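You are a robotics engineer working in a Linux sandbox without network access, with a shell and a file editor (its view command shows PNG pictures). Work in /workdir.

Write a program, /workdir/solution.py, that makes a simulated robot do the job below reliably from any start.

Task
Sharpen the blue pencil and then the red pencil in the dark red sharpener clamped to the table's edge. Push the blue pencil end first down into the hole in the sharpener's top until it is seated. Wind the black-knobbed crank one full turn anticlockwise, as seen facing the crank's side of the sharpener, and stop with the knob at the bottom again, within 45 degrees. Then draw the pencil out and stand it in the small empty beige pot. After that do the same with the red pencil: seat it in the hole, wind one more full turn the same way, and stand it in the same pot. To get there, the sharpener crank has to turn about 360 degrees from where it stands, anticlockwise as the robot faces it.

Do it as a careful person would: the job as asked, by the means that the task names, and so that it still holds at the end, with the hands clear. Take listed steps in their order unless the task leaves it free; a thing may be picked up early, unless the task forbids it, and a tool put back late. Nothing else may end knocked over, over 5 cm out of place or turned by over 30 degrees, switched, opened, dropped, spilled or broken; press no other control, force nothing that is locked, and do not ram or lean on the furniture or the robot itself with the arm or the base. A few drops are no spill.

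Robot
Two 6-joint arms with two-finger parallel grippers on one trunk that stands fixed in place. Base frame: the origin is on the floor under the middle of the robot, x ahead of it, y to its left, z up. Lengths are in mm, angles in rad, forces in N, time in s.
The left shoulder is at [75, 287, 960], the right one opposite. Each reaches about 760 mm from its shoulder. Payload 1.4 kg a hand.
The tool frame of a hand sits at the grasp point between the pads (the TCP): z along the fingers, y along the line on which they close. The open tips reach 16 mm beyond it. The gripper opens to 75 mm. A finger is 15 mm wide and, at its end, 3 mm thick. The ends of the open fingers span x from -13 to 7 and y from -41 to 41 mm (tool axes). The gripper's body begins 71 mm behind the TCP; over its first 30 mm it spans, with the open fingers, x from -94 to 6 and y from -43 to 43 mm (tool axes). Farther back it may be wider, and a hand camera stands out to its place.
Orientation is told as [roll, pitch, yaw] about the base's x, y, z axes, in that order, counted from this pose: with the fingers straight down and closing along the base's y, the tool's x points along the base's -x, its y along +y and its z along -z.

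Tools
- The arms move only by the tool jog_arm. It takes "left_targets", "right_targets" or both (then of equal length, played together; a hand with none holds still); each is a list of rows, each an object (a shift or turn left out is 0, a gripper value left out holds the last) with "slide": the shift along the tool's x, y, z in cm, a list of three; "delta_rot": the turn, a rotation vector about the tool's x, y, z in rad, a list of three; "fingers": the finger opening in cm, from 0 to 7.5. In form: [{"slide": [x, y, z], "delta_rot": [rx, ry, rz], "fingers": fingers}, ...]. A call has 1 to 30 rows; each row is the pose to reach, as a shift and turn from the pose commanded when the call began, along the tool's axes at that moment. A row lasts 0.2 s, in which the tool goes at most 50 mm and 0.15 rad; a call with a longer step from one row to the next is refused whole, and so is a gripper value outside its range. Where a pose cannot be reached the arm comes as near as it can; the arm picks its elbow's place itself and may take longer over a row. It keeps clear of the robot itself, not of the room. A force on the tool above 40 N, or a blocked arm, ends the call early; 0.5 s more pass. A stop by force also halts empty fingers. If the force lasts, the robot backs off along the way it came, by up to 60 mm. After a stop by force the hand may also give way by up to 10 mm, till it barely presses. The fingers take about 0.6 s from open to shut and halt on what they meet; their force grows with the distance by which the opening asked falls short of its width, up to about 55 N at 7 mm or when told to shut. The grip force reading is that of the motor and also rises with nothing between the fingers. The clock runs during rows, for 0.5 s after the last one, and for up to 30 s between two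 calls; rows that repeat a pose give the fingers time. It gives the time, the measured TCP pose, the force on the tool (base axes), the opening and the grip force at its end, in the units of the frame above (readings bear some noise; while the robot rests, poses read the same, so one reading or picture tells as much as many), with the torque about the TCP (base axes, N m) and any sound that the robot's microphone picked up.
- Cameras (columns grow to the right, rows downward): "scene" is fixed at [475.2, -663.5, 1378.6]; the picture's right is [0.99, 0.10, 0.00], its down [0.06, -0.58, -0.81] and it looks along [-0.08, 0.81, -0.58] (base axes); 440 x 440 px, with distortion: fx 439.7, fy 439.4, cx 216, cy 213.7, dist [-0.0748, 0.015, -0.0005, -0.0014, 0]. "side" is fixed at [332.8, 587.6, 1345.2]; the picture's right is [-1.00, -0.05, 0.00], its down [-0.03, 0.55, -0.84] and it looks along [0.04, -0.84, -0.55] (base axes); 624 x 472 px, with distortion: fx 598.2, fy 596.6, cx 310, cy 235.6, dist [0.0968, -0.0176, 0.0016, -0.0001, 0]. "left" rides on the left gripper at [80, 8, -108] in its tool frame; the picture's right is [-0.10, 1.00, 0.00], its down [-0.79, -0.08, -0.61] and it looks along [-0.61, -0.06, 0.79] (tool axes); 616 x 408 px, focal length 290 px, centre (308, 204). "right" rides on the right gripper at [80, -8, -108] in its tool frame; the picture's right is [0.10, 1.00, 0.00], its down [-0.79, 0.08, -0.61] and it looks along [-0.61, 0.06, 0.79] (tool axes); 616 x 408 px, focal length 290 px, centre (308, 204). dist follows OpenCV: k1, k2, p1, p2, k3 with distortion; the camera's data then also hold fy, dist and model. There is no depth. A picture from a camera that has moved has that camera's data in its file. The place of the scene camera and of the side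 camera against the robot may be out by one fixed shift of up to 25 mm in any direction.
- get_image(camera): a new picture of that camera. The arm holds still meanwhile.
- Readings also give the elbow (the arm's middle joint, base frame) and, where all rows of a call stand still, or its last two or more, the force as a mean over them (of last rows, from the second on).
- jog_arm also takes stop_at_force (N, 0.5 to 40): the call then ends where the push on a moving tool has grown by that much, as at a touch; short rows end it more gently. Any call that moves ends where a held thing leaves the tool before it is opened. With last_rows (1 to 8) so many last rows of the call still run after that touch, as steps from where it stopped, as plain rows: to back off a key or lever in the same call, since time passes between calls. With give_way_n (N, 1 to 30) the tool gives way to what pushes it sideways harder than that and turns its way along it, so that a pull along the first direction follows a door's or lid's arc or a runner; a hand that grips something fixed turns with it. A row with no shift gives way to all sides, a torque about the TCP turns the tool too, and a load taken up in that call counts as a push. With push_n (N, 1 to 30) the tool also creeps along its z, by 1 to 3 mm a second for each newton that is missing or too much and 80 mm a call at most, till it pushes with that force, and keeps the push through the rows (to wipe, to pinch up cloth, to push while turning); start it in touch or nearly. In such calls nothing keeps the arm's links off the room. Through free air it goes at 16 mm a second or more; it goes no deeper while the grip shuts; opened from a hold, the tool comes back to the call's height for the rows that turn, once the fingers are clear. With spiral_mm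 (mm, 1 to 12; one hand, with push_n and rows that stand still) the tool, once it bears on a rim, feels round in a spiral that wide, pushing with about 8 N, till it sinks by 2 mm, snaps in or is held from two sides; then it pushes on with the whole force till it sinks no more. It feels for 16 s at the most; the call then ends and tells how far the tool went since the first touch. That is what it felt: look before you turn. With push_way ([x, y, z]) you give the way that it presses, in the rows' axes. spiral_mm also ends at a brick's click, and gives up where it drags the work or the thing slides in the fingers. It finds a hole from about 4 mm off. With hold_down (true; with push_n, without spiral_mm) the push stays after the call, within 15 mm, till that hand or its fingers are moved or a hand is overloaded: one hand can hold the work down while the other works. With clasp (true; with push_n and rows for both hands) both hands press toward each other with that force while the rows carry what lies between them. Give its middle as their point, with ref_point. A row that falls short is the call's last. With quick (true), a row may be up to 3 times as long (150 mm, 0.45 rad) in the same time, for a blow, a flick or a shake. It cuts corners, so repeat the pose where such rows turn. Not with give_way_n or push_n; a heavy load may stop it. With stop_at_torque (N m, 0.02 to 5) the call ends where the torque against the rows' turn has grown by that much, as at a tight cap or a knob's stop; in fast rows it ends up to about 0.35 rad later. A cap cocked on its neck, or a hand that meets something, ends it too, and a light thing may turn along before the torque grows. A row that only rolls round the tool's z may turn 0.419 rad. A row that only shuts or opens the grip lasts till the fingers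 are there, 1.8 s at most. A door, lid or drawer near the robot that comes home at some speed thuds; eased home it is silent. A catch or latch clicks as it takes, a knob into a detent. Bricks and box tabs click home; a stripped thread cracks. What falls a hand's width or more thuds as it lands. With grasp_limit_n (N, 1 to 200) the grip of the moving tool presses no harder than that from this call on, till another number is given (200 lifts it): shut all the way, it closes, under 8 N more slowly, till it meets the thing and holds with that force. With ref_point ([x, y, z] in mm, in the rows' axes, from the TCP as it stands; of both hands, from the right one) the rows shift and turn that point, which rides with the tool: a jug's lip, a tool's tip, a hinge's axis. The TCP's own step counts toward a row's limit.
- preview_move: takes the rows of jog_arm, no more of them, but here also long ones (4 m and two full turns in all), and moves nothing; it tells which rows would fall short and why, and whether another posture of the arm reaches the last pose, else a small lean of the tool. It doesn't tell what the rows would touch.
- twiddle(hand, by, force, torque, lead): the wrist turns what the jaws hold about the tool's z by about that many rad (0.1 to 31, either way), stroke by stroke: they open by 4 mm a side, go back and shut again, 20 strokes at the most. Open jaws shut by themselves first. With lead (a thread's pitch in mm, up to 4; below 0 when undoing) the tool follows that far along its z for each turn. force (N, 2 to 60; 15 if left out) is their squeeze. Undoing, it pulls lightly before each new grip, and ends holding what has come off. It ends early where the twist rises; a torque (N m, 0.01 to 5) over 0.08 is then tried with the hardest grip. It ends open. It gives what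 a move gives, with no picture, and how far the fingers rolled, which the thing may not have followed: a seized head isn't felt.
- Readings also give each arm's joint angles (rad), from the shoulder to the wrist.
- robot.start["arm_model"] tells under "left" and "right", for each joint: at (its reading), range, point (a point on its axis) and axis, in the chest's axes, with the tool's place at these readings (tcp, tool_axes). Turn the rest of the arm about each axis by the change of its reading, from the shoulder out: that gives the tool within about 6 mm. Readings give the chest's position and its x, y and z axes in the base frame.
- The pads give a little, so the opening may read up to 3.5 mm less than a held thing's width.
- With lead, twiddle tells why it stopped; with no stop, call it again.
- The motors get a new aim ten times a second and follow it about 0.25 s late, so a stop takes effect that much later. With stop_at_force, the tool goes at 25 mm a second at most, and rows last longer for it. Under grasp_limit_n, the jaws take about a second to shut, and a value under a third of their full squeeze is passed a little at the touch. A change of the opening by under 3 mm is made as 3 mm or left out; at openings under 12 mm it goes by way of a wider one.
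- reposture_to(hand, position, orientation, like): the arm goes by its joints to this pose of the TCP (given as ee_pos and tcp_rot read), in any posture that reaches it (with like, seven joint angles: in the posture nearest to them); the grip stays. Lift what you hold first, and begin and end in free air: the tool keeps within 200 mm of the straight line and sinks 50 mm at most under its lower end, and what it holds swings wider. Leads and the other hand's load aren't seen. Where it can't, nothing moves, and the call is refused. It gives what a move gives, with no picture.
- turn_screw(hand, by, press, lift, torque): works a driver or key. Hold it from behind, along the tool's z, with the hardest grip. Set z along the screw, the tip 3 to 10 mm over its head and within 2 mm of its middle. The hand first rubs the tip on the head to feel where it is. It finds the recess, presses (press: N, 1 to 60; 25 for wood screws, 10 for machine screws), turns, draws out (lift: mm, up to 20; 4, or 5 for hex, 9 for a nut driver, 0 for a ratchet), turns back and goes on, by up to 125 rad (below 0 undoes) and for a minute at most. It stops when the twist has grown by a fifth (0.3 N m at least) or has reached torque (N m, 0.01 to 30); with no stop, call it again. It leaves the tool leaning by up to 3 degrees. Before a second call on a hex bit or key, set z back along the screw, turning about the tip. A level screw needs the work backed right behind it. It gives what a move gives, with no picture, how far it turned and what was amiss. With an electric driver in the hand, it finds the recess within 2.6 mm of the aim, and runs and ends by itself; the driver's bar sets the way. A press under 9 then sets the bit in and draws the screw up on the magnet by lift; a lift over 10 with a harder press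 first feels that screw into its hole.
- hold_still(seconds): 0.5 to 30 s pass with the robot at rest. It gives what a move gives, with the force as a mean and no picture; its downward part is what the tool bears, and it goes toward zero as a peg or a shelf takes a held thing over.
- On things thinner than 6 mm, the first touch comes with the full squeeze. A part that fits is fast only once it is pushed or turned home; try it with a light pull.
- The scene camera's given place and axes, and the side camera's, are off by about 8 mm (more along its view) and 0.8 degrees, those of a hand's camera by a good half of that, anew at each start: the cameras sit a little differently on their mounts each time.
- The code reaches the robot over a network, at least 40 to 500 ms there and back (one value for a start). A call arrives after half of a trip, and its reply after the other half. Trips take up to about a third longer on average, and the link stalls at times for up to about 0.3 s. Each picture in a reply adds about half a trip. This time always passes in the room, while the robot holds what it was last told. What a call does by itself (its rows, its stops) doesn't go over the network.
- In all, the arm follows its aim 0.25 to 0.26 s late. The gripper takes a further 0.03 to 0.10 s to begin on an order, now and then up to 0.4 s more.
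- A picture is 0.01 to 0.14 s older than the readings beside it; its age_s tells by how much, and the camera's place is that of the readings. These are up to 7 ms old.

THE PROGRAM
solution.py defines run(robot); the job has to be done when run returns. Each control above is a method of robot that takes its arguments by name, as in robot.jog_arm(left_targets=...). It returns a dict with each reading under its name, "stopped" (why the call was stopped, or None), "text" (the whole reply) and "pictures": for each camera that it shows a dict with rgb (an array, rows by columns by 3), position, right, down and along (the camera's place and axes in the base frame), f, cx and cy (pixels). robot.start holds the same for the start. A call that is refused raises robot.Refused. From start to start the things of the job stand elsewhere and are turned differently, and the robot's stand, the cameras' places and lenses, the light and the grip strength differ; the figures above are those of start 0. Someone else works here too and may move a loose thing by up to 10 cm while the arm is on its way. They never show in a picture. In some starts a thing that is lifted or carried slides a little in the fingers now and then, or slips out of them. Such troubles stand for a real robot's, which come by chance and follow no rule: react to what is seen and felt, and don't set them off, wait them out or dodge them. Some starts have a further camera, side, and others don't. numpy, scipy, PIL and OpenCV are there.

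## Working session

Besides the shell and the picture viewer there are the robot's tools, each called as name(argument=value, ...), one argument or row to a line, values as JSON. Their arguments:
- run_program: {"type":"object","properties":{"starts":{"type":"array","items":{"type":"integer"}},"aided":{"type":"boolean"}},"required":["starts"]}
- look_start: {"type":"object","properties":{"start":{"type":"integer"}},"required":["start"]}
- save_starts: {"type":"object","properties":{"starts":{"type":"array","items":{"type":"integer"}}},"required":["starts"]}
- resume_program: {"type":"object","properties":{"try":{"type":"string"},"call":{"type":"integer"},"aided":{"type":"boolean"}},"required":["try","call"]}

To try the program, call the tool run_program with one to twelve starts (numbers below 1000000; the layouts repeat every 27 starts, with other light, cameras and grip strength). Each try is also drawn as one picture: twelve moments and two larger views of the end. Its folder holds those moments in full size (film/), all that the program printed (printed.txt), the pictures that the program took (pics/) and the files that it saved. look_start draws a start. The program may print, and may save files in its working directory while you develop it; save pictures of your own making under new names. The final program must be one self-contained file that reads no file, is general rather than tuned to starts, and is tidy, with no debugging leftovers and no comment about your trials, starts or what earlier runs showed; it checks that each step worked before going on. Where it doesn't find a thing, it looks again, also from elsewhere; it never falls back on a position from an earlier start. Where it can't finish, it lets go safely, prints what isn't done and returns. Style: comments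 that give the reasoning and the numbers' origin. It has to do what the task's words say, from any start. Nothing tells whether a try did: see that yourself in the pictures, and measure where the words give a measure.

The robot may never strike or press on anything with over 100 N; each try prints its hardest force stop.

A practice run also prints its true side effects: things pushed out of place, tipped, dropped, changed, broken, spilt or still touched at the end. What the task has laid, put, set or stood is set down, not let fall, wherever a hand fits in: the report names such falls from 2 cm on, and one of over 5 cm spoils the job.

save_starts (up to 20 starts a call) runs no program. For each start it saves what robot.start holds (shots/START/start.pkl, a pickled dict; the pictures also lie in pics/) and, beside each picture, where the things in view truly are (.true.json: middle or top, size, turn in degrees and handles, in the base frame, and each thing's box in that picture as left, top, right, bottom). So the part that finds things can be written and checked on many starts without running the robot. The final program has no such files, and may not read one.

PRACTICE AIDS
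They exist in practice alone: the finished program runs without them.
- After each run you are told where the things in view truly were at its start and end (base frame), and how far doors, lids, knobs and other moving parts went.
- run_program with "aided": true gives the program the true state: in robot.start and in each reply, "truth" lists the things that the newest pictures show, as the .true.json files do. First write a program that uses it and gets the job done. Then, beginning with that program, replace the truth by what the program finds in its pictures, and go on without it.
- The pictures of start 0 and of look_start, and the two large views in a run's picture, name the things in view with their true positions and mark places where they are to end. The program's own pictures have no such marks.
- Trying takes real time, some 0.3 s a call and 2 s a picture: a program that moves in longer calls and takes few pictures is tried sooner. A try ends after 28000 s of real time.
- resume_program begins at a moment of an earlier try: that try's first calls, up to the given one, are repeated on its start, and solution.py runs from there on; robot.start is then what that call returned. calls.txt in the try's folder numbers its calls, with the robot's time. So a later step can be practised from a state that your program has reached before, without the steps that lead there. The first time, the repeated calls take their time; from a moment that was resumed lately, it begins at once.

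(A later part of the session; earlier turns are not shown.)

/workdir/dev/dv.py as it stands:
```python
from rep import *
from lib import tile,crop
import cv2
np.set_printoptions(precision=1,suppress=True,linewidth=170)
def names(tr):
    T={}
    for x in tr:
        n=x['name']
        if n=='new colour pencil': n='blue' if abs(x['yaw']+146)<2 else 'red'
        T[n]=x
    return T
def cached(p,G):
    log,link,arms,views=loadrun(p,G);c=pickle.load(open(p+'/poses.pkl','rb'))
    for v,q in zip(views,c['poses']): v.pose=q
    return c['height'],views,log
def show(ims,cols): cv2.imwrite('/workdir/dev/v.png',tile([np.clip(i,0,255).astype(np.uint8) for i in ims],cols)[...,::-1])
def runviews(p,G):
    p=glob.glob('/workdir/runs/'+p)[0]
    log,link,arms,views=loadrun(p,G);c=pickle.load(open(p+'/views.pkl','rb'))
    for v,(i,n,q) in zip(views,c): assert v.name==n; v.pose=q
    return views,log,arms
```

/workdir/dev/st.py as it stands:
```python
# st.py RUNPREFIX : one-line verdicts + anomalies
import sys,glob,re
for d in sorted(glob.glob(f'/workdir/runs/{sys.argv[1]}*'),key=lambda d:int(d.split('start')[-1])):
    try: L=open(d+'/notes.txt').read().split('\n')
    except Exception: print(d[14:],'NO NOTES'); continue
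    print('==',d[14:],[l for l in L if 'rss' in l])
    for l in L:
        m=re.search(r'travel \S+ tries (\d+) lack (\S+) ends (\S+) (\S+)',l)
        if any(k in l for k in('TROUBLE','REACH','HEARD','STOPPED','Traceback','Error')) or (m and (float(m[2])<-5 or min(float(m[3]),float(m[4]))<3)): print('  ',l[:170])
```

run_program(
  starts=[38,39,40,41,42,43,44,45],
  aided=true,
)

```text
start 38: the program ran to its end; ended at 552 s after 327 calls; force stops 0; side effects: none; picture: runs/012_start38/film.png
truly, at the start (base frame, mm): new colour pencil middle [399.0, -34.0, 753.0], turned -146.0 degrees; sharpener hole top [480.0, 25.0, 812.0], turned 180.0 degrees; sharpener crank middle [424.0, 25.0, 780.0], turned to 0.0 degrees (shut -7200.0, open 7200.0); brush pot middle [577.0, -185.0, 790.0], turned 2.0 degrees; new colour pencil middle [344.0, -133.0, 753.0], turned -59.0 degrees; ink pad lid middle [350.0, -300.0, 760.0], turned to 180.0 degrees (shut 0.0, open 180.0); ink pad middle [425.0, -300.0, 756.0], turned 180.0 degrees; glue pump middle [570.0, -294.0, 916.0], slid to -0.0 (shut 0.0, open 13.0); shavings drawer middle [480.0, 19.0, 763.0], slid to 0.0 (shut 0.0, open 50.0); glue pump bottle middle [570.0, -280.0, 817.0], turned 0.0 degrees; sponge middle [370.0, -500.0, 766.0]
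truly, at the end (base frame, mm): new colour pencil middle [580.0, -161.0, 830.0], turned -88.0 degrees; sharpener hole top [480.0, 25.0, 812.0], turned 180.0 degrees; sharpener crank middle [424.0, 24.0, 780.0], turned to 721.0 degrees (shut -7200.0, open 7200.0); brush pot middle [577.0, -185.0, 790.0], turned 2.0 degrees; new colour pencil middle [556.0, -168.0, 843.0], turned 50.0 degrees; glue pump middle [570.0, -294.0, 916.0], slid to -0.0 (shut 0.0, open 13.0); ink pad lid middle [350.0, -300.0, 760.0], turned to 180.0 degrees (shut 0.0, open 180.0); ink pad middle [425.0, -300.0, 756.0], turned 180.0 degrees; glue pump bottle middle [570.0, -280.0, 817.0], turned 0.0 degrees; sponge middle [370.0, -500.0, 766.0]; shavings drawer middle [480.0, 19.0, 763.0], slid to 0.0 (shut 0.0, open 50.0); rubber stamp middle [580.0, -520.0, 788.0], turned -170.0 degrees
truly, parts that move: sharpener crank turns from -7200 (shut) to 7200 (open) degrees: 0 at the start, 0 to 721 on the way, 721 at the end; ink pad lid turns from 0 (shut) to 180 (open) degrees: 180 at the start, 180 to 180 on the way, 180 at the end; glue pump slides from 0 (shut) to 13 (open) mm: -0 at the start, -0 to -0 on the way, -0 at the end; shavings drawer slides from 0 (shut) to 50 (open) mm: 0 at the start, 0 to 0 on the way, 0 at the end; dryer switch slides from 0 (shut) to 9 (open) mm: 0 at the start, 0 to 0 on the way, 0 at the end
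The blue pencil is sharpened and stands in the pot.
The red pencil is sharpened and stands in the pot.

start 39: the program ran to its end; ended at 509 s after 325 calls; force stops 0; side effects: none; picture: runs/012_start39/film.png
truly, at the start (base frame, mm): new colour pencil middle [399.0, 66.0, 753.0], turned -146.0 degrees; sharpener hole top [480.0, 125.0, 812.0], turned 180.0 degrees; sharpener crank middle [424.0, 125.0, 780.0], turned to 0.0 degrees (shut -7200.0, open 7200.0); brush pot middle [628.0, 23.0, 790.0], turned 42.0 degrees; new colour pencil middle [344.0, -33.0, 753.0], turned -59.0 degrees; ink pad lid middle [350.0, -200.0, 760.0], turned to 180.0 degrees (shut 0.0, open 180.0); shavings drawer middle [480.0, 119.0, 763.0], slid to 0.0 (shut 0.0, open 50.0); ink pad middle [425.0, -200.0, 756.0], turned 180.0 degrees; glue pump middle [570.0, -194.0, 916.0], slid to -0.0 (shut 0.0, open 13.0); glue pump bottle middle [570.0, -180.0, 817.0], turned 0.0 degrees; sponge middle [370.0, -400.0, 766.0]
truly, at the end (base frame, mm): new colour pencil middle [655.0, 23.0, 842.0], turned -53.0 degrees; sharpener hole top [480.0, 125.0, 812.0], turned 180.0 degrees; sharpener crank middle [424.0, 125.0, 780.0], turned to 719.1 degrees (shut -7200.0, open 7200.0); brush pot middle [628.0, 23.0, 790.0], turned 42.0 degrees; new colour pencil middle [606.0, 6.0, 842.0], turned 30.0 degrees; glue pump middle [570.0, -194.0, 916.0], slid to -0.0 (shut 0.0, open 13.0); ink pad lid middle [350.0, -200.0, 760.0], turned to 180.0 degrees (shut 0.0, open 180.0); ink pad middle [425.0, -200.0, 756.0], turned 180.0 degrees; sponge middle [370.0, -400.0, 766.0]; glue pump bottle middle [570.0, -180.0, 817.0], turned 0.0 degrees; shavings drawer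 middle [480.0, 119.0, 763.0], slid to 0.0 (shut 0.0, open 50.0); rubber stamp middle [580.0, -420.0, 788.0], turned -170.0 degrees; plywood offcut middle [685.0, -400.0, 751.0], turned -94.0 degrees
truly, parts that move: sharpener crank turns from -7200 (shut) to 7200 (open) degrees: 0 at the start, 0 to 719.1 on the way, 719.1 at the end; ink pad lid turns from 0 (shut) to 180 (open) degrees: 180 at the start, 180 to 180 on the way, 180 at the end; shavings drawer slides from 0 (shut) to 50 (open) mm: 0 at the start, 0 to 0 on the way, 0 at the end; glue pump slides from 0 (shut) to 13 (open) mm: -0 at the start, -0 to -0 on the way, -0 at the end; dryer switch slides from 0 (shut) to 9 (open) mm: 0 at the start, 0 to 0 on the way, 0 at the end; glue gun trigger slides from 0 (shut) to 13 (open) mm: -0 at the start, -0 to -0 on the way, -0 at the end
The blue pencil is sharpened and stands in the pot.
The red pencil is sharpened and stands in the pot.

start 40: the program ran to its end; ended at 566 s after 326 calls; force stops 0; side effects: none; picture: runs/012_start40/film.png
truly, at the start (base frame, mm): new colour pencil middle [399.0, 16.0, 753.0], turned -146.0 degrees; sharpener hole top [480.0, 75.0, 812.0], turned 180.0 degrees; sharpener crank middle [424.0, 75.0, 780.0], turned to 0.0 degrees (shut -7200.0, open 7200.0); brush pot middle [469.0, -103.0, 790.0], turned 120.0 degrees; new colour pencil middle [344.0, -83.0, 753.0], turned -59.0 degrees; ink pad lid middle [350.0, -250.0, 760.0], turned to 180.0 degrees (shut 0.0, open 180.0); shavings drawer middle [480.0, 69.0, 763.0], slid to 0.0 (shut 0.0, open 50.0); ink pad middle [425.0, -250.0, 756.0], turned 180.0 degrees; glue pump middle [570.0, -244.0, 916.0], slid to -0.0 (shut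 0.0, open 13.0); glue pump bottle middle [570.0, -230.0, 817.0], turned 0.0 degrees
truly, at the end (base frame, mm): new colour pencil middle [496.0, -107.0, 842.0], turned -64.0 degrees; sharpener hole top [480.0, 75.0, 812.0], turned 180.0 degrees; sharpener crank middle [424.0, 74.0, 780.0], turned to 720.8 degrees (shut -7200.0, open 7200.0); brush pot middle [469.0, -103.0, 790.0], turned 120.0 degrees; new colour pencil middle [451.0, -84.0, 843.0], turned 52.0 degrees; glue pump middle [570.0, -244.0, 916.0], slid to -0.0 (shut 0.0, open 13.0); ink pad lid middle [350.0, -250.0, 760.0], turned to 180.0 degrees (shut 0.0, open 180.0); ink pad middle [425.0, -250.0, 756.0], turned 180.0 degrees; glue pump bottle middle [570.0, -230.0, 817.0], turned 0.0 degrees; sponge middle [370.0, -450.0, 766.0]; shavings drawer middle [480.0, 69.0, 763.0], slid to 0.0 (shut 0.0, open 50.0); rubber stamp middle [580.0, -470.0, 788.0], turned -170.0 degrees
truly, parts that move: sharpener crank turns from -7200 (shut) to 7200 (open) degrees: 0 at the start, 0 to 720.8 on the way, 720.8 at the end; ink pad lid turns from 0 (shut) to 180 (open) degrees: 180 at the start, 180 to 180 on the way, 180 at the end; shavings drawer slides from 0 (shut) to 50 (open) mm: 0 at the start, 0 to 0 on the way, 0 at the end; glue pump slides from 0 (shut) to 13 (open) mm: -0 at the start, -0 to -0 on the way, -0 at the end; dryer switch slides from 0 (shut) to 9 (open) mm: 0 at the start, 0 to 0 on the way, 0 at the end
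The blue pencil is sharpened and stands in the pot.
The red pencil is sharpened and stands in the pot.

start 41: the program ran to its end; ended at 498 s after 324 calls; force stops 0; side effects: none; picture: runs/012_start41/film.png
truly, at the start (base frame, mm): new colour pencil middle [399.0, 16.0, 753.0], turned -146.0 degrees; sharpener hole top [480.0, 75.0, 812.0], turned -180.0 degrees; sharpener crank middle [424.0, 75.0, 780.0], turned to 0.0 degrees (shut -7200.0, open 7200.0); brush pot middle [618.0, -75.0, 790.0], turned -123.0 degrees; new colour pencil middle [344.0, -83.0, 753.0], turned -59.0 degrees; ink pad lid middle [350.0, -250.0, 760.0], turned to 180.0 degrees (shut 0.0, open 180.0); ink pad middle [425.0, -250.0, 756.0], turned -180.0 degrees; shavings drawer middle [480.0, 70.0, 763.0], slid to 0.0 (shut 0.0, open 50.0); glue pump middle [570.0, -244.0, 916.0], slid to -0.0 (shut 0.0, open 13.0); glue pump bottle middle [570.0, -230.0, 817.0], turned 0.0 degrees; sponge middle [370.0, -450.0, 766.0]
truly, at the end (base frame, mm): new colour pencil middle [639.0, -58.0, 843.0], turned -80.0 degrees; sharpener hole top [480.0, 75.0, 812.0], turned -180.0 degrees; sharpener crank middle [424.0, 74.0, 780.0], turned to 721.0 degrees (shut -7200.0, open 7200.0); brush pot middle [618.0, -75.0, 790.0], turned -123.0 degrees; new colour pencil middle [595.0, -68.0, 830.0], turned -7.0 degrees; glue pump middle [570.0, -244.0, 916.0], slid to -0.0 (shut 0.0, open 13.0); ink pad lid middle [350.0, -250.0, 760.0], turned to 180.0 degrees (shut 0.0, open 180.0); ink pad middle [425.0, -250.0, 756.0], turned -180.0 degrees; glue pump bottle middle [570.0, -230.0, 817.0], turned 0.0 degrees; sponge middle [370.0, -450.0, 766.0]; shavings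 drawer middle [480.0, 70.0, 763.0], slid to 0.0 (shut 0.0, open 50.0); rubber stamp middle [580.0, -470.0, 788.0], turned -170.0 degrees
truly, parts that move: sharpener crank turns from -7200 (shut) to 7200 (open) degrees: 0 at the start, 0 to 721 on the way, 721 at the end; ink pad lid turns from 0 (shut) to 180 (open) degrees: 180 at the start, 180 to 180 on the way, 180 at the end; shavings drawer slides from 0 (shut) to 50 (open) mm: 0 at the start, 0 to 0 on the way, 0 at the end; glue pump slides from 0 (shut) to 13 (open) mm: -0 at the start, -0 to -0 on the way, -0 at the end; dryer switch slides from 0 (shut) to 9 (open) mm: 0 at the start, 0 to 0 on the way, 0 at the end; glue gun trigger slides from 0 (shut) to 13 (open) mm: -0 at the start, -0 to -0 on the way, -0 at the end
The blue pencil is sharpened and stands in the pot.
The red pencil is sharpened and stands in the pot.

start 42: the program ran to its end; ended at 468 s after 326 calls; force stops 0; side effects: none; picture: runs/012_start42/film.png
truly, at the start (base frame, mm): new colour pencil middle [399.0, -34.0, 753.0], turned -146.0 degrees; sharpener hole top [480.0, 25.0, 812.0], turned 180.0 degrees; sharpener crank middle [424.0, 25.0, 780.0], turned to 0.0 degrees (shut -7200.0, open 7200.0); brush pot middle [561.0, -168.0, 790.0], turned 169.0 degrees; new colour pencil middle [344.0, -133.0, 753.0], turned -59.0 degrees; ink pad lid middle [350.0, -300.0, 760.0], turned to 180.0 degrees (shut 0.0, open 180.0); glue pump middle [570.0, -294.0, 916.0], slid to -0.0 (shut 0.0, open 13.0); ink pad middle [425.0, -300.0, 756.0], turned 180.0 degrees; shavings drawer middle [480.0, 19.0, 763.0], slid to 0.0 (shut 0.0, open 50.0); glue pump bottle middle [570.0, -280.0, 817.0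], turned 0.0 degrees; sponge middle [370.0, -500.0, 766.0]
truly, at the end (base frame, mm): new colour pencil middle [563.0, -141.0, 842.0], turned -107.0 degrees; sharpener hole top [480.0, 25.0, 812.0], turned 180.0 degrees; sharpener crank middle [424.0, 25.0, 780.0], turned to 719.9 degrees (shut -7200.0, open 7200.0); brush pot middle [561.0, -168.0, 790.0], turned 169.0 degrees; new colour pencil middle [533.0, -164.0, 841.0], turned 60.0 degrees; glue pump middle [570.0, -294.0, 916.0], slid to -0.0 (shut 0.0, open 13.0); ink pad lid middle [350.0, -300.0, 760.0], turned to 180.0 degrees (shut 0.0, open 180.0); ink pad middle [425.0, -300.0, 756.0], turned 180.0 degrees; glue pump bottle middle [570.0, -280.0, 817.0], turned 0.0 degrees; sponge middle [370.0, -500.0, 766.0]; shavings drawer middle [480.0, 19.0, 763.0], slid to 0.0 (shut 0.0, open 50.0); rubber stamp middle [580.0, -520.0, 788.0], turned -170.0 degrees
truly, parts that move: sharpener crank turns from -7200 (shut) to 7200 (open) degrees: 0 at the start, 0 to 719.9 on the way, 719.9 at the end; ink pad lid turns from 0 (shut) to 180 (open) degrees: 180 at the start, 180 to 180 on the way, 180 at the end; glue pump slides from 0 (shut) to 13 (open) mm: -0 at the start, -0 to -0 on the way, -0 at the end; shavings drawer slides from 0 (shut) to 50 (open) mm: 0 at the start, 0 to 0 on the way, 0 at the end; dryer switch slides from 0 (shut) to 9 (open) mm: 0 at the start, 0 to 0 on the way, 0 at the end
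The blue pencil is sharpened and stands in the pot.
The red pencil is sharpened and stands in the pot.

start 43: the program ran to its end; ended at 479 s after 342 calls; force stops 0; side effects: none; picture: runs/012_start43/film.png
truly, at the start (base frame, mm): new colour pencil middle [449.0, 16.0, 753.0], turned -146.0 degrees; sharpener hole top [530.0, 75.0, 812.0], turned -180.0 degrees; sharpener crank middle [474.0, 75.0, 780.0], turned to 0.0 degrees (shut -7200.0, open 7200.0); brush pot middle [620.0, -122.0, 790.0], turned -158.0 degrees; new colour pencil middle [394.0, -83.0, 753.0], turned -59.0 degrees; ink pad lid middle [400.0, -250.0, 760.0], turned to 180.0 degrees (shut 0.0, open 180.0); shavings drawer middle [530.0, 70.0, 763.0], slid to 0.0 (shut 0.0, open 50.0); ink pad middle [475.0, -250.0, 756.0], turned -180.0 degrees; glue pump middle [620.0, -244.0, 916.0], slid to -0.0 (shut 0.0, open 13.0)
truly, at the end (base frame, mm): new colour pencil middle [621.0, -95.0, 842.0], turned -60.0 degrees; sharpener hole top [530.0, 75.0, 812.0], turned -180.0 degrees; sharpener crank middle [474.0, 75.0, 780.0], turned to 720.3 degrees (shut -7200.0, open 7200.0); brush pot middle [620.0, -122.0, 790.0], turned -158.0 degrees; new colour pencil middle [593.0, -122.0, 843.0], turned 41.0 degrees; ink pad lid middle [400.0, -250.0, 760.0], turned to 180.0 degrees (shut 0.0, open 180.0); ink pad middle [475.0, -250.0, 756.0], turned -180.0 degrees; glue pump middle [620.0, -244.0, 916.0], slid to -0.0 (shut 0.0, open 13.0); sponge middle [420.0, -450.0, 766.0]; glue pump bottle middle [620.0, -230.0, 817.0], turned 0.0 degrees; shavings drawer middle [530.0, 70.0, 763.0], slid to 0.0 (shut 0.0, open 50.0); rubber stamp middle [630.0,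 -470.0, 788.0], turned -170.0 degrees
truly, parts that move: sharpener crank turns from -7200 (shut) to 7200 (open) degrees: 0 at the start, 0 to 720.3 on the way, 720.3 at the end; ink pad lid turns from 0 (shut) to 180 (open) degrees: 180 at the start, 180 to 180 on the way, 180 at the end; shavings drawer slides from 0 (shut) to 50 (open) mm: 0 at the start, 0 to 0 on the way, 0 at the end; glue pump slides from 0 (shut) to 13 (open) mm: -0 at the start, -0 to -0 on the way, -0 at the end; dryer switch slides from 0 (shut) to 9 (open) mm: 0 at the start, 0 to 0 on the way, 0 at the end
Trying again: the blue pencil is not where it lay.
The blue pencil is sharpened and stands in the pot.
The red pencil is sharpened and stands in the pot.

start 44: the program ran to its end; ended at 558 s after 321 calls; force stops 0; side effects: none; picture: runs/012_start44/film.png
truly, at the start (base frame, mm): new colour pencil middle [449.0, 66.0, 753.0], turned -146.0 degrees; sharpener hole top [530.0, 125.0, 812.0], turned 180.0 degrees; sharpener crank middle [474.0, 125.0, 780.0], turned to 0.0 degrees (shut -7200.0, open 7200.0); brush pot middle [577.0, -53.0, 790.0], turned 144.0 degrees; new colour pencil middle [394.0, -33.0, 753.0], turned -59.0 degrees; ink pad lid middle [400.0, -200.0, 760.0], turned to 180.0 degrees (shut 0.0, open 180.0); shavings drawer middle [530.0, 119.0, 763.0], slid to 0.0 (shut 0.0, open 50.0); ink pad middle [475.0, -200.0, 756.0], turned 180.0 degrees; glue pump middle [620.0, -194.0, 916.0], slid to -0.0 (shut 0.0, open 13.0); glue pump bottle middle [620.0, -180.0, 817.0], turned 0.0 degrees; sponge middle [420.0, -400.0, 766.0]
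truly, at the end (base frame, mm): new colour pencil middle [597.0, -34.0, 843.0], turned -48.0 degrees; sharpener hole top [530.0, 125.0, 812.0], turned 180.0 degrees; sharpener crank middle [474.0, 125.0, 780.0], turned to 720.5 degrees (shut -7200.0, open 7200.0); brush pot middle [577.0, -53.0, 790.0], turned 144.0 degrees; new colour pencil middle [558.0, -73.0, 842.0], turned 40.0 degrees; ink pad lid middle [400.0, -200.0, 760.0], turned to 180.0 degrees (shut 0.0, open 180.0); glue pump middle [620.0, -194.0, 916.0], slid to -0.0 (shut 0.0, open 13.0); sponge middle [420.0, -400.0, 766.0]; ink pad middle [475.0, -200.0, 756.0], turned 180.0 degrees; shavings drawer middle [530.0, 119.0, 763.0], slid to 0.0 (shut 0.0, open 50.0); glue pump bottle middle [620.0, -180.0, 817.0], turned 0.0 degrees; rubber stamp middle [630.0, -420.0, 788.0], turned -170.0 degrees
truly, parts that move: sharpener crank turns from -7200 (shut) to 7200 (open) degrees: 0 at the start, 0 to 720.5 on the way, 720.5 at the end; ink pad lid turns from 0 (shut) to 180 (open) degrees: 180 at the start, 180 to 180 on the way, 180 at the end; shavings drawer slides from 0 (shut) to 50 (open) mm: 0 at the start, 0 to 0 on the way, 0 at the end; glue pump slides from 0 (shut) to 13 (open) mm: -0 at the start, -0 to -0 on the way, -0 at the end; dryer switch slides from 0 (shut) to 9 (open) mm: 0 at the start, 0 to 0 on the way, 0 at the end
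The blue pencil is sharpened and stands in the pot.
The red pencil is sharpened and stands in the pot.

start 45: the program ran to its end; ended at 491 s after 326 calls; force stops 0; side effects: none; picture: runs/012_start45/film.png
truly, at the start (base frame, mm): new colour pencil middle [399.0, 16.0, 753.0], turned -146.0 degrees; sharpener hole top [480.0, 75.0, 812.0], turned 180.0 degrees; sharpener crank middle [424.0, 75.0, 780.0], turned to 0.0 degrees (shut -7200.0, open 7200.0); brush pot middle [540.0, -44.0, 790.0], turned 154.0 degrees; new colour pencil middle [344.0, -83.0, 753.0], turned -59.0 degrees; ink pad lid middle [350.0, -250.0, 760.0], turned to 180.0 degrees (shut 0.0, open 180.0); shavings drawer middle [480.0, 69.0, 763.0], slid to 0.0 (shut 0.0, open 50.0); ink pad middle [425.0, -250.0, 756.0], turned 180.0 degrees; glue pump middle [570.0, -244.0, 916.0], slid to -0.0 (shut 0.0, open 13.0); glue pump bottle middle [570.0, -230.0, 817.0], turned 0.0 degrees; sponge middle [370.0, -450.0, 766.0]
truly, at the end (base frame, mm): new colour pencil middle [558.0, -64.0, 843.0], turned -81.0 degrees; sharpener hole top [480.0, 75.0, 812.0], turned 180.0 degrees; sharpener crank middle [424.0, 74.0, 780.0], turned to 721.2 degrees (shut -7200.0, open 7200.0); brush pot middle [540.0, -44.0, 790.0], turned 154.0 degrees; new colour pencil middle [533.0, -17.0, 842.0], turned 47.0 degrees; glue pump middle [570.0, -244.0, 916.0], slid to -0.0 (shut 0.0, open 13.0); ink pad lid middle [350.0, -250.0, 760.0], turned to 180.0 degrees (shut 0.0, open 180.0); ink pad middle [425.0, -250.0, 756.0], turned 180.0 degrees; glue pump bottle middle [570.0, -230.0, 817.0], turned 0.0 degrees; sponge middle [370.0, -450.0, 766.0]; shavings drawer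 middle [480.0, 69.0, 763.0], slid to 0.0 (shut 0.0, open 50.0); rubber stamp middle [580.0, -470.0, 788.0], turned -170.0 degrees
truly, parts that move: sharpener crank turns from -7200 (shut) to 7200 (open) degrees: 0 at the start, 0 to 721.2 on the way, 721.2 at the end; ink pad lid turns from 0 (shut) to 180 (open) degrees: 180 at the start, 180 to 180 on the way, 180 at the end; shavings drawer slides from 0 (shut) to 50 (open) mm: 0 at the start, 0 to 0 on the way, 0 at the end; glue pump slides from 0 (shut) to 13 (open) mm: -0 at the start, -0 to -0 on the way, -0 at the end; dryer switch slides from 0 (shut) to 9 (open) mm: 0 at the start, 0 to 0 on the way, 0 at the end
The blue pencil is sharpened and stands in the pot.
The red pencil is sharpened and stands in the pot.
```

```bash
cd /workdir/dev; python3 st.py 012; ls ../runs/012_start38/pics | head -30; cat v.py; cat cr.py
```

```text
== 012_start38 ['327 rss MB 384 cpu 91.5']
   9 travel left tries 1 lack 0.00 ends 63.6 -2.38 length 340.8
   18 travel left tries 14 lack 0.00 ends 1.47 51.3 length 599.1
== 012_start39 ['325 rss MB 381 cpu 93.0']
   312 travel left tries 0 lack 0.00 ends 1.56 83.8 length 220.9
== 012_start40 ['326 rss MB 378 cpu 92.5']
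== 012_start41 ['324 rss MB 381 cpu 90.9']
== 012_start42 ['326 rss MB 383 cpu 97.7']
   9 travel left tries 1 lack 0.00 ends 68.0 0.89 length 337.2
   18 travel left tries 7 lack -0.61 ends 1.66 50.7 length 793.6
== 012_start43 ['342 rss MB 384 cpu 90.5']
   14 TROUBLE the blue pencil is not where it lay
== 012_start44 ['321 rss MB 382 cpu 95.9']
== 012_start45 ['326 rss MB 381 cpu 85.0']
   314 travel left tries 0 lack -0.49 ends -17.1 81.9 length 418.4
000_left.json
000_left.png
000_right.json
000_right.png
000_scene.json
000_scene.png
000_side.json
000_side.png
003_left.json
003_left.png
004_right.json
004_right.png
008_left.json
008_left.png
009_right.json
009_right.png
013_left.json
013_left.png
016_left.json
016_left.png
026_right.json
026_right.png
029_right.json
029_right.png
030_scene.json
030_scene.png
031_side.json
031_side.png
036_right.json
036_right.png
import sys,glob,cv2
from lib import *
run=sys.argv[1]; pat=sys.argv[2].split(','); cols=int(sys.argv[3]); k=float(sys.argv[4]) if len(sys.argv)>4 else 1
fs=[]
for p in pat: fs+=sorted(glob.glob(f'/workdir/runs/{run}*/{p}.png'))
ims=[]
for f in fs:
    im=cv2.imread(f); im=cv2.resize(im,None,fx=k,fy=k,interpolation=cv2.INTER_AREA if k<1 else cv2.INTER_CUBIC)
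    cv2.putText(im,f.split('/')[-3][:3]+' '+f.split('/')[-1][:-4],(5,18),0,0.55,(0,255,255),2); ims.append(im)
cv2.imwrite('/workdir/dev/v.png',tile(ims,cols))
# cr.py RUN "i,j,k" radius scale cols [dx dy dz]: crops round the hole in the views taken at these log entries
from dv import *
exec(source())
views,log,arms=runviews(sys.argv[1],globals());idx=[int(x) for x in sys.argv[2].split(',')];r=int(sys.argv[3]);k=float(sys.argv[4])
import re
t=open(glob.glob('/workdir/runs/'+sys.argv[1])[0]+'/notes.txt').read();hole=np.array(re.search(r'survey \S+ \[(.*?)\]',t).group(1).split(),float)
off=np.array(sys.argv[6:9],float) if len(sys.argv)>6 else np.zeros(3);ims=[]
for v in views:
    if v.i in idx:
        u=v.pixels(hole+off);im=crop(np.uint8(np.clip((v.rgb/255)**.7*255,0,255)),u[0],u[1],r,k).copy();cv2.putText(im,f'{v.i} {v.name}',(4,16),0,.55,(255,255,0),2);ims.append(im)
show(ims,int(sys.argv[5]))
```

run_program(
  starts=[46,47,49,50,51,52,53],
  aided=true,
)

```text
start 46: the program ran to its end; ended at 473 s after 325 calls; force stops 0; side effects: none; picture: runs/013_start46/film.png
truly, at the start (base frame, mm): new colour pencil middle [399.0, -34.0, 753.0], turned -146.0 degrees; sharpener hole top [480.0, 25.0, 812.0], turned 180.0 degrees; sharpener crank middle [424.0, 25.0, 780.0], turned to 0.0 degrees (shut -7200.0, open 7200.0); brush pot middle [470.0, -178.0, 790.0], turned -2.0 degrees; new colour pencil middle [344.0, -133.0, 753.0], turned -59.0 degrees; ink pad lid middle [350.0, -300.0, 760.0], turned to 180.0 degrees (shut 0.0, open 180.0); ink pad middle [425.0, -300.0, 756.0], turned 180.0 degrees; glue pump middle [570.0, -294.0, 916.0], slid to -0.0 (shut 0.0, open 13.0); shavings drawer middle [480.0, 19.0, 763.0],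 slid to 0.0 (shut 0.0, open 50.0); glue pump bottle middle [570.0, -280.0, 817.0], turned 0.0 degrees; sponge middle [370.0, -500.0, 766.0]
truly, at the end (base frame, mm): new colour pencil middle [494.0, -178.0, 830.0], turned -106.0 degrees; sharpener hole top [480.0, 25.0, 812.0], turned 180.0 degrees; sharpener crank middle [424.0, 25.0, 780.0], turned to 719.9 degrees (shut -7200.0, open 7200.0); brush pot middle [470.0, -178.0, 790.0], turned -2.0 degrees; new colour pencil middle [466.0, -151.0, 836.0], turned 29.0 degrees; glue pump middle [570.0, -294.0, 916.0], slid to -0.0 (shut 0.0, open 13.0); ink pad lid middle [350.0, -300.0, 760.0], turned to 180.0 degrees (shut 0.0, open 180.0); ink pad middle [425.0, -300.0, 756.0], turned 180.0 degrees; glue pump bottle middle [570.0, -280.0, 817.0], turned 0.0 degrees; sponge middle [370.0, -500.0, 766.0]; shavings drawer middle [480.0, 19.0, 763.0], slid to 0.0 (shut 0.0, open 50.0); rubber stamp middle [580.0, -520.0, 788.0], turned -170.0 degrees
truly, parts that move: sharpener crank turns from -7200 (shut) to 7200 (open) degrees: 0 at the start, 0 to 719.9 on the way, 719.9 at the end; ink pad lid turns from 0 (shut) to 180 (open) degrees: 180 at the start, 180 to 180 on the way, 180 at the end; glue pump slides from 0 (shut) to 13 (open) mm: -0 at the start, -0 to -0 on the way, -0 at the end; shavings drawer slides from 0 (shut) to 50 (open) mm: 0 at the start, 0 to 0 on the way, 0 at the end; dryer switch slides from 0 (shut) to 9 (open) mm: 0 at the start, 0 to 0 on the way, 0 at the end
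The blue pencil is sharpened and stands in the pot.
The red pencil is sharpened and stands in the pot.

start 47: the program ran to its end; ended at 511 s after 328 calls; force stops 0; side effects: none; picture: runs/013_start47/film.png
truly, at the start (base frame, mm): new colour pencil middle [399.0, 16.0, 753.0], turned -146.0 degrees; sharpener hole top [480.0, 75.0, 812.0], turned 180.0 degrees; sharpener crank middle [424.0, 75.0, 780.0], turned to 0.0 degrees (shut -7200.0, open 7200.0); brush pot middle [622.0, -37.0, 790.0], turned -43.0 degrees; new colour pencil middle [344.0, -83.0, 753.0], turned -59.0 degrees; ink pad lid middle [350.0, -250.0, 760.0], turned to 180.0 degrees (shut 0.0, open 180.0); shavings drawer middle [480.0, 69.0, 763.0], slid to 0.0 (shut 0.0, open 50.0); ink pad middle [425.0, -250.0, 756.0], turned 180.0 degrees; glue pump middle [570.0, -244.0, 916.0], slid to -0.0 (shut 0.0, open 13.0); glue pump bottle middle [570.0, -230.0, 817.0], turned 0.0 degrees; sponge middle [370.0, -450.0, 766.0]
truly, at the end (base frame, mm): new colour pencil middle [649.0, -39.0, 843.0], turned -70.0 degrees; sharpener hole top [480.0, 75.0, 812.0], turned 180.0 degrees; sharpener crank middle [424.0, 76.0, 780.0], turned to 717.7 degrees (shut -7200.0, open 7200.0); brush pot middle [622.0, -37.0, 790.0], turned -43.0 degrees; new colour pencil middle [603.0, -52.0, 830.0], turned 47.0 degrees; glue pump middle [570.0, -244.0, 916.0], slid to -0.0 (shut 0.0, open 13.0); ink pad lid middle [350.0, -250.0, 760.0], turned to 180.0 degrees (shut 0.0, open 180.0); ink pad middle [425.0, -250.0, 756.0], turned 180.0 degrees; glue pump bottle middle [570.0, -230.0, 817.0], turned 0.0 degrees; sponge middle [370.0, -450.0, 766.0]; shavings drawer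 middle [480.0, 69.0, 763.0], slid to 0.0 (shut 0.0, open 50.0); rubber stamp middle [580.0, -470.0, 788.0], turned -170.0 degrees
truly, parts that move: sharpener crank turns from -7200 (shut) to 7200 (open) degrees: 0 at the start, 0 to 717.7 on the way, 717.7 at the end; ink pad lid turns from 0 (shut) to 180 (open) degrees: 180 at the start, 180 to 180 on the way, 180 at the end; shavings drawer slides from 0 (shut) to 50 (open) mm: 0 at the start, 0 to 0 on the way, 0 at the end; glue pump slides from 0 (shut) to 13 (open) mm: -0 at the start, -0 to -0 on the way, -0 at the end; dryer switch slides from 0 (shut) to 9 (open) mm: 0 at the start, 0 to 0 on the way, 0 at the end; glue gun trigger slides from 0 (shut) to 13 (open) mm: -0 at the start, -0 to -0 on the way, -0 at the end
The blue pencil is sharpened and stands in the pot.
The red pencil is sharpened and stands in the pot.

start 49: the program ran to its end; ended at 438 s after 329 calls; force stops 0; side effects: none; picture: runs/013_start49/film.png
truly, at the start (base frame, mm): new colour pencil middle [399.0, 16.0, 753.0], turned -146.0 degrees; sharpener hole top [480.0, 75.0, 812.0], turned -180.0 degrees; sharpener crank middle [424.0, 75.0, 780.0], turned to 0.0 degrees (shut -7200.0, open 7200.0); brush pot middle [693.0, 5.0, 790.0], turned -58.0 degrees; new colour pencil middle [344.0, -83.0, 753.0], turned -59.0 degrees; ink pad lid middle [350.0, -250.0, 760.0], turned to 180.0 degrees (shut 0.0, open 180.0); shavings drawer middle [480.0, 70.0, 763.0], slid to 0.0 (shut 0.0, open 50.0); ink pad middle [425.0, -250.0, 756.0], turned -180.0 degrees; glue pump middle [570.0, -244.0, 916.0], slid to -0.0 (shut 0.0, open 13.0); glue pump bottle middle [570.0, -230.0, 817.0], turned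 0.0 degrees; sponge middle [370.0, -450.0, 766.0]
truly, at the end (base frame, mm): new colour pencil middle [714.0, 23.0, 842.0], turned -75.0 degrees; sharpener hole top [480.0, 75.0, 812.0], turned -180.0 degrees; sharpener crank middle [424.0, 74.0, 780.0], turned to 721.5 degrees (shut -7200.0, open 7200.0); brush pot middle [693.0, 5.0, 790.0], turned -58.0 degrees; new colour pencil middle [673.0, -15.0, 840.0], turned 46.0 degrees; glue pump middle [570.0, -244.0, 916.0], slid to -0.0 (shut 0.0, open 13.0); ink pad lid middle [350.0, -250.0, 760.0], turned to 180.0 degrees (shut 0.0, open 180.0); ink pad middle [425.0, -250.0, 756.0], turned -180.0 degrees; glue pump bottle middle [570.0, -230.0, 817.0], turned 0.0 degrees; sponge middle [370.0, -450.0, 766.0]; shavings drawer middle [480.0, 70.0, 763.0], slid to 0.0 (shut 0.0, open 50.0); rubber stamp middle [580.0, -470.0, 788.0], turned -170.0 degrees
truly, parts that move: sharpener crank turns from -7200 (shut) to 7200 (open) degrees: 0 at the start, 0 to 721.5 on the way, 721.5 at the end; ink pad lid turns from 0 (shut) to 180 (open) degrees: 180 at the start, 180 to 180 on the way, 180 at the end; shavings drawer slides from 0 (shut) to 50 (open) mm: 0 at the start, 0 to 0 on the way, 0 at the end; glue pump slides from 0 (shut) to 13 (open) mm: -0 at the start, -0 to -0 on the way, -0 at the end; dryer switch slides from 0 (shut) to 9 (open) mm: 0 at the start, 0 to 0 on the way, 0 at the end; glue gun trigger slides from 0 (shut) to 13 (open) mm: -0 at the start, -0 to -0 on the way, -0 at the end; glue gun switch slides from 0 (shut) to 9 (open) mm: 0 at the start, 0 to 0 on the way, 0 at the end
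The blue pencil is sharpened and stands in the pot.
The red pencil is sharpened and stands in the pot.

start 50: the program ran to its end; ended at 472 s after 326 calls; force stops 0; side effects: none; picture: runs/013_start50/film.png
truly, at the start (base frame, mm): new colour pencil middle [399.0, 16.0, 753.0], turned -146.0 degrees; sharpener hole top [480.0, 75.0, 812.0], turned -180.0 degrees; sharpener crank middle [424.0, 75.0, 780.0], turned to 0.0 degrees (shut -7200.0, open 7200.0); brush pot middle [579.0, -11.0, 790.0], turned -122.0 degrees; new colour pencil middle [344.0, -83.0, 753.0], turned -59.0 degrees; ink pad lid middle [350.0, -250.0, 760.0], turned to 180.0 degrees (shut 0.0, open 180.0); shavings drawer middle [480.0, 70.0, 763.0], slid to 0.0 (shut 0.0, open 50.0); ink pad middle [425.0, -250.0, 756.0], turned -180.0 degrees; glue pump middle [570.0, -244.0, 916.0], slid to -0.0 (shut 0.0, open 13.0); glue pump bottle middle [570.0, -230.0, 817.0], turned 0.0 degrees; sponge middle [370.0, -450.0, 766.0]
truly, at the end (base frame, mm): new colour pencil middle [606.0, -11.0, 843.0], turned -63.0 degrees; sharpener hole top [480.0, 75.0, 812.0], turned -180.0 degrees; sharpener crank middle [424.0, 75.0, 780.0], turned to 719.6 degrees (shut -7200.0, open 7200.0); brush pot middle [579.0, -11.0, 790.0], turned -122.0 degrees; new colour pencil middle [582.0, -38.0, 843.0], turned 30.0 degrees; glue pump middle [570.0, -244.0, 916.0], slid to -0.0 (shut 0.0, open 13.0); ink pad lid middle [350.0, -250.0, 760.0], turned to 180.0 degrees (shut 0.0, open 180.0); ink pad middle [425.0, -250.0, 756.0], turned -180.0 degrees; glue pump bottle middle [570.0, -230.0, 817.0], turned 0.0 degrees; sponge middle [370.0, -450.0, 766.0]; shavings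 drawer middle [480.0, 70.0, 763.0], slid to 0.0 (shut 0.0, open 50.0); rubber stamp middle [580.0, -470.0, 788.0], turned -170.0 degrees
truly, parts that move: sharpener crank turns from -7200 (shut) to 7200 (open) degrees: 0 at the start, 0 to 719.6 on the way, 719.6 at the end; ink pad lid turns from 0 (shut) to 180 (open) degrees: 180 at the start, 180 to 180 on the way, 180 at the end; shavings drawer slides from 0 (shut) to 50 (open) mm: 0 at the start, 0 to 0 on the way, 0 at the end; glue pump slides from 0 (shut) to 13 (open) mm: -0 at the start, -0 to -0 on the way, -0 at the end; dryer switch slides from 0 (shut) to 9 (open) mm: 0 at the start, 0 to 0 on the way, 0 at the end
The blue pencil is sharpened and stands in the pot.
The red pencil is sharpened and stands in the pot.

start 51: the program ran to its end; ended at 690 s after 389 calls; force stops 0; side effects: none; picture: runs/013_start51/film.png
truly, at the start (base frame, mm): new colour pencil middle [399.0, -34.0, 753.0], turned -146.0 degrees; sharpener hole top [480.0, 25.0, 812.0], turned 180.0 degrees; sharpener crank middle [424.0, 25.0, 780.0], turned to 0.0 degrees (shut -7200.0, open 7200.0); brush pot middle [493.0, -151.0, 790.0], turned -146.0 degrees; new colour pencil middle [344.0, -133.0, 753.0], turned -59.0 degrees; ink pad lid middle [350.0, -300.0, 760.0], turned to 180.0 degrees (shut 0.0, open 180.0); glue pump middle [570.0, -294.0, 916.0], slid to -0.0 (shut 0.0, open 13.0); ink pad middle [425.0, -300.0, 756.0], turned 180.0 degrees; shavings drawer middle [480.0, 19.0, 763.0], slid to 0.0 (shut 0.0, open 50.0); glue pump bottle middle [570.0, -280.0, 817.0], turned 0.0 degrees; sponge middle [370.0, -500.0, 766.0]
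truly, at the end (base frame, mm): new colour pencil middle [520.0, -156.0, 842.0], turned -85.0 degrees; sharpener hole top [480.0, 25.0, 812.0], turned 180.0 degrees; sharpener crank middle [424.0, 29.0, 780.0], turned to 711.0 degrees (shut -7200.0, open 7200.0); brush pot middle [493.0, -151.0, 790.0], turned -146.0 degrees; new colour pencil middle [475.0, -172.0, 841.0], turned 45.0 degrees; glue pump middle [570.0, -294.0, 916.0], slid to -0.0 (shut 0.0, open 13.0); ink pad lid middle [350.0, -300.0, 760.0], turned to 180.0 degrees (shut 0.0, open 180.0); ink pad middle [425.0, -300.0, 756.0], turned 180.0 degrees; glue pump bottle middle [570.0, -280.0, 817.0], turned 0.0 degrees; sponge middle [370.0, -500.0, 766.0]; shavings drawer middle [480.0, 19.0, 763.0], slid to 0.0 (shut 0.0, open 50.0); rubber stamp middle [580.0, -520.0, 788.0], turned -170.0 degrees
truly, parts that move: sharpener crank turns from -7200 (shut) to 7200 (open) degrees: 0 at the start, -15.4 to 711 on the way, 711 at the end; ink pad lid turns from 0 (shut) to 180 (open) degrees: 180 at the start, 180 to 180 on the way, 180 at the end; glue pump slides from 0 (shut) to 13 (open) mm: -0 at the start, -0 to -0 on the way, -0 at the end; shavings drawer slides from 0 (shut) to 50 (open) mm: 0 at the start, 0 to 0 on the way, 0 at the end; dryer switch slides from 0 (shut) to 9 (open) mm: 0 at the start, 0 to 0 on the way, 0 at the end
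Trying again: the red pencil was not seen over its place.
Trying again: the red pencil was not seen over its place.
Trying again: the red pencil was not seen over its place.
The blue pencil is sharpened and stands in the pot.
The red pencil is sharpened and stands in the pot.

start 52: the program ran to its end; ended at 454 s after 328 calls; force stops 0; side effects: none; picture: runs/013_start52/film.png
truly, at the start (base frame, mm): new colour pencil middle [399.0, -34.0, 753.0], turned -146.0 degrees; sharpener hole top [480.0, 25.0, 812.0], turned 180.0 degrees; sharpener crank middle [424.0, 25.0, 780.0], turned to 0.0 degrees (shut -7200.0, open 7200.0); brush pot middle [631.0, -54.0, 790.0], turned -109.0 degrees; new colour pencil middle [344.0, -133.0, 753.0], turned -59.0 degrees; ink pad lid middle [350.0, -300.0, 760.0], turned to 180.0 degrees (shut 0.0, open 180.0); shavings drawer middle [480.0, 19.0, 763.0], slid to 0.0 (shut 0.0, open 50.0); ink pad middle [425.0, -300.0, 756.0], turned 180.0 degrees; glue pump middle [570.0, -294.0, 916.0], slid to -0.0 (shut 0.0, open 13.0); glue pump bottle middle [570.0, -280.0, 817.0], turned 0.0 degrees
truly, at the end (base frame, mm): new colour pencil middle [649.0, -73.0, 843.0], turned 41.0 degrees; sharpener hole top [480.0, 25.0, 812.0], turned 180.0 degrees; sharpener crank middle [424.0, 25.0, 780.0], turned to 719.2 degrees (shut -7200.0, open 7200.0); brush pot middle [631.0, -54.0, 790.0], turned -109.0 degrees; new colour pencil middle [629.0, -27.0, 842.0], turned 34.0 degrees; glue pump middle [570.0, -294.0, 916.0], slid to -0.0 (shut 0.0, open 13.0); ink pad lid middle [350.0, -300.0, 760.0], turned to 180.0 degrees (shut 0.0, open 180.0); ink pad middle [425.0, -300.0, 756.0],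 turned 180.0 degrees; glue pump bottle middle [570.0, -280.0, 817.0], turned 0.0 degrees; sponge middle [370.0, -500.0, 766.0]; shavings drawer middle [480.0, 19.0, 763.0], slid to 0.0 (shut 0.0, open 50.0); rubber stamp middle [580.0, -520.0, 788.0], turned -170.0 degrees
truly, parts that move: sharpener crank turns from -7200 (shut) to 7200 (open) degrees: 0 at the start, 0 to 719.2 on the way, 719.2 at the end; ink pad lid turns from 0 (shut) to 180 (open) degrees: 180 at the start, 180 to 180 on the way, 180 at the end; shavings drawer slides from 0 (shut) to 50 (open) mm: 0 at the start, 0 to 0 on the way, 0 at the end; glue pump slides from 0 (shut) to 13 (open) mm: -0 at the start, -0 to -0 on the way, -0 at the end; dryer switch slides from 0 (shut) to 9 (open) mm: 0 at the start, 0 to 0 on the way, 0 at the end; glue gun trigger slides from 0 (shut) to 13 (open) mm: -0 at the start, -0 to -0 on the way, -0 at the end
The blue pencil is sharpened and stands in the pot.
The red pencil is sharpened and stands in the pot.

start 53: the program ran to its end; ended at 469 s after 327 calls; force stops 0; side effects: none; picture: runs/013_start53/film.png
truly, at the start (base frame, mm): new colour pencil middle [449.0, 16.0, 753.0], turned -146.0 degrees; sharpener hole top [530.0, 75.0, 812.0], turned 180.0 degrees; sharpener crank middle [474.0, 75.0, 780.0], turned to 0.0 degrees (shut -7200.0, open 7200.0); brush pot middle [646.0, -44.0, 790.0], turned 167.0 degrees; new colour pencil middle [394.0, -83.0, 753.0], turned -59.0 degrees; ink pad lid middle [400.0, -250.0, 760.0], turned to 180.0 degrees (shut 0.0, open 180.0); ink pad middle [475.0, -250.0, 756.0], turned 180.0 degrees; shavings drawer middle [530.0, 69.0, 763.0], slid to 0.0 (shut 0.0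, open 50.0); glue pump middle [620.0, -244.0, 916.0], slid to -0.0 (shut 0.0, open 13.0); glue pump bottle middle [620.0, -230.0, 817.0], turned 0.0 degrees
truly, at the end (base frame, mm): new colour pencil middle [667.0, -27.0, 843.0], turned -90.0 degrees; sharpener hole top [530.0, 75.0, 812.0], turned 180.0 degrees; sharpener crank middle [474.0, 75.0, 780.0], turned to 719.2 degrees (shut -7200.0, open 7200.0); brush pot middle [646.0, -44.0, 790.0], turned 167.0 degrees; new colour pencil middle [619.0, -47.0, 842.0], turned -8.0 degrees; ink pad lid middle [400.0, -250.0, 760.0], turned to 180.0 degrees (shut 0.0, open 180.0); glue pump middle [620.0, -244.0, 916.0], slid to -0.0 (shut 0.0, open 13.0); ink pad middle [475.0, -250.0, 756.0], turned 180.0 degrees; sponge middle [420.0, -450.0, 766.0]; glue pump bottle middle [620.0, -230.0, 817.0], turned 0.0 degrees; shavings drawer middle [530.0, 69.0, 763.0], slid to 0.0 (shut 0.0, open 50.0); rubber stamp middle [630.0, -470.0, 788.0], turned -170.0 degrees
truly, parts that move: sharpener crank turns from -7200 (shut) to 7200 (open) degrees: 0 at the start, 0 to 719.2 on the way, 719.2 at the end; ink pad lid turns from 0 (shut) to 180 (open) degrees: 180 at the start, 180 to 180 on the way, 180 at the end; shavings drawer slides from 0 (shut) to 50 (open) mm: 0 at the start, 0 to 0 on the way, 0 at the end; glue pump slides from 0 (shut) to 13 (open) mm: -0 at the start, -0 to -0 on the way, -0 at the end; dryer switch slides from 0 (shut) to 9 (open) mm: 0 at the start, 0 to 0 on the way, 0 at the end
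The blue pencil is sharpened and stands in the pot.
The red pencil is sharpened and stands in the pot.
```

```bash
cd /workdir/dev; python3 st.py 013; grep -n "" ../runs/013_start51/notes.txt | sed -n 1,60p | cut -c1-200
```

```text
== 013_start46 ['325 rss MB 384 cpu 88.7']
   9 travel left tries 1 lack 0.00 ends 66.3 2.23 length 339.8
== 013_start47 ['328 rss MB 382 cpu 102.0']
== 013_start49 ['329 rss MB 383 cpu 88.0']
== 013_start50 ['326 rss MB 380 cpu 87.6']
== 013_start51 ['389 rss MB 390 cpu 108.5']
   9 travel left tries 1 lack 0.00 ends 65.2 -0.58 length 334.8
   18 travel left tries 4 lack 0.00 ends 2.96 55.2 length 577.7
   308 TROUBLE the red pencil was not seen over its place
   325 TROUBLE the red pencil was not seen over its place
   342 TROUBLE the red pencil was not seen over its place
== 013_start52 ['328 rss MB 381 cpu 77.6']
== 013_start53 ['327 rss MB 383 cpu 94.4']
1:8    pot votes [0.5 0.5 0.2 0.4 0.4 0.4 0.4 0.0]
2:8    knob votes [0.5 0.8 0.8 0.7 0.8 0.8 0.6 0.0]
3:8       shown [-3.0 178.0] 175.0
4:8    pencil blue -0.50 {scene0:[0.3 0.1] right1:[-0.1 -0.0] left2:[0.3 -0.0] side3:[0.1 0.1] left4:[-0.7 -0.3] right5:[-0.2 -0.1] left6:[0.3 0.3]}
5:8       shown [-11.0 244.0] 175.0
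6:8    pencil red -0.50 {scene0:[-0.1 -0.1] right1:[-0.2 -0.1] left2:[-0.1 0.0] side3:[0.2 -0.0] left4:[0.5 0.4] left6:[-0.6 -0.3]}
7:8 survey 747.9 [472.6 28.9 851.8] [-69.0 1.5 -79.5] [483.3 -154.3 829.9] {blue:[[382.2 56.9 751.4] [392.2 -117.8 751.4]] red:[[277.4 -70.2 751.7] [388.0 -205.8 751.7]]}
8:8 plan left True 1.00 0.85 [[97.0 -0.0 12.6] [-78.0 0.0 12.5]]
9:8 plan right True 0.41 0.35 [[95.8 0.0 31.7] [-76.6 0.0 1.2]]
10:8 travel right tries 0 lack 0.00 ends 117.6 139.6 length 200.8
11:9 travel left tries 1 lack 0.00 ends 65.2 -0.58 length 334.8
12:11       shown [15.0 180.0] 166.0
13:11    pencil blue 5.5 {left0:[0.0 -0.0]}
14:11 relook 20 [0.4 -5.5 0.0 0.9 -5.5 0.0] [0.2 -6.9 -44.0]
15:13       shown [14.0 175.0] 162.0
16:13    pencil blue 0.50 {left0:[0.0 0.0]}
17:13 relook 8 [-0.3 -0.5 0.0 -0.3 -0.5 0.0] [-0.4 -1.7 -18.8]
18:16 down [-2.4 3.8 -9.3] [-2.1 2.2 0.4]
19:17 grip 6.2 57.9 [93.3 1.3 3.0 -81.7 2.4 1.5]
20:18 leave 1.00 [[472.6 28.9 813.8] [0.0 0.0 1.0] -80.0]
21:18 travel left tries 4 lack 0.00 ends 2.96 55.2 length 577.7
22:19 watch right 30.0 30.0 1.00 62
23:19 travel right tries 0 lack 0.00 ends 138.2 50.0 length 245.8
24:21 watch right -25.0 0.00 1.00 51
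25:21 travel right tries 0 lack 0.00 ends 51.8 33.6 length 129.7
26:25       shown [14.0 194.0] 175.0
27:25    pencil blue 13.5 {right0:[0.2 0.2] right1:[-0.2 -0.2] scene2:[-0.4 -0.6] side3:[0.1 -0.1]}
28:25 held [-13.5 6.8 1.9 -13.5 3.0 3.5] tip [481.8 28.2 924.9] top [-5.2 -2.2 174.9]
29:25    est-truth [0.6 -1.8 0.5] tilt 178 z [923.0 1098.0]
30:27    down 26 [-0.0 -0.2 0.2] lag 5.4 [-0.2 -2.1 3.4] 6.2
31:28    down 20 [0.2 -0.0 0.5] lag 6.0 [-0.6 -0.7 2.2] 6.2
32:31       shown [-1.0 183.0] 163.0
33:31    pencil blue -0.50 {right0:[-0.0 -0.1] scene1:[-0.3 -0.7] side2:[-0.0 -0.0]}
34:31 held [0.5 1.0 0.9 0.5 0.8 0.9] tip [473.9 28.1 871.8] top [-1.6 0.9 175.0]
35:31    est-truth [-0.5 -1.4 -1.5] tilt 179 z [871.0 1046.0]
36:32    down 15 [-0.1 -0.3 -1.3] lag 4.8 [-0.2 -0.7 1.8] 6.2
37:33    down 11 [-0.8 -0.0 -0.2] lag 4.6 [0.5 -0.6 2.8] 6.2
38:36       shown [-1.0 184.0] 164.0
39:36    pencil blue -0.50 {right0:[0.0 -0.0] scene1:[-0.3 -0.6] side2:[0.0 0.0]}
40:36 held [0.5 0.5 -0.5 0.5 0.3 -0.2] tip [472.2 29.5 862.2] top [-1.5 0.5 175.0]
41:36    est-truth [-0.1 -1.2 -2.2] tilt 179 z [862.0 1037.0]
42:37    down 7 [-0.6 0.6 -1.4] lag 3.4 [-0.8 -0.8 1.7] 6.2
43:38    down 3 [-0.2 0.8 0.6] lag 4.0 [-2.3 0.9 3.0] 6.2
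44:39    down -1 [-0.7 0.6 -0.7] lag 3.4 [-0.4 -0.3 2.1] 6.2
45:40    down -6 [-1.3 -0.3 -1.4] lag 2.06 [-4.6 1.4 3.1] 6.2
46:41    down -14 [-1.0 0.3 -0.9] lag 1.31 [-3.4 0.0 3.0] 6.2
47:42    down -22 [0.1 0.4 0.4] lag 1.92 [-1.6 0.7 -0.7] 6.2
48:45       shown [14.0 181.0] 156.0
49:45    pencil blue 6.5 {right0:[0.0 0.1] scene1:[-0.4 -0.7] side2:[0.0 0.1]}
50:45 held [-6.5 1.0 0.5 -6.5 1.2 0.0] tip [473.9 29.0 836.8] top [0.7 0.3 175.0]
51:45    est-truth [-0.3 -0.7 4.4] tilt 179 z [831.0 1006.0]
52:46    down -30 [0.0 0.2 -0.5] lag 1.66 [-2.7 0.7 2.6] 6.2
53:47    down -38.0 [0.7 -0.4 3.7] lag 5.3 [-3.6 0.7 3.5] 6.2
54:48    down -44.0 [1.0 -2.2 9.5] lag 14.7 [-2.5 0.3 5.6] 6.2
55:49    down -44.0 [1.1 -3.1 8.9] lag 23.4 [-3.6 1.1 8.4] 6.2
56:56       shown [34.0 169.0] 136.0
57:56    pencil blue -0.50 {left0:[1.2 3.0] right1:[-0.1 -0.4] scene2:[0.3 0.5] side3:[-0.5 -1.4]}
58:56       shown [34.0 169.0] 136.0
59:56    pencil blue -0.50 {left0:[1.2 3.1] right1:[-0.1 -0.4] scene2:[0.4 0.5] side3:[-0.5 -1.4]}
60:56 standing [1.6 -2.4 -39.0] [1.7 1.3] [2.1 14.0 135.2]
```

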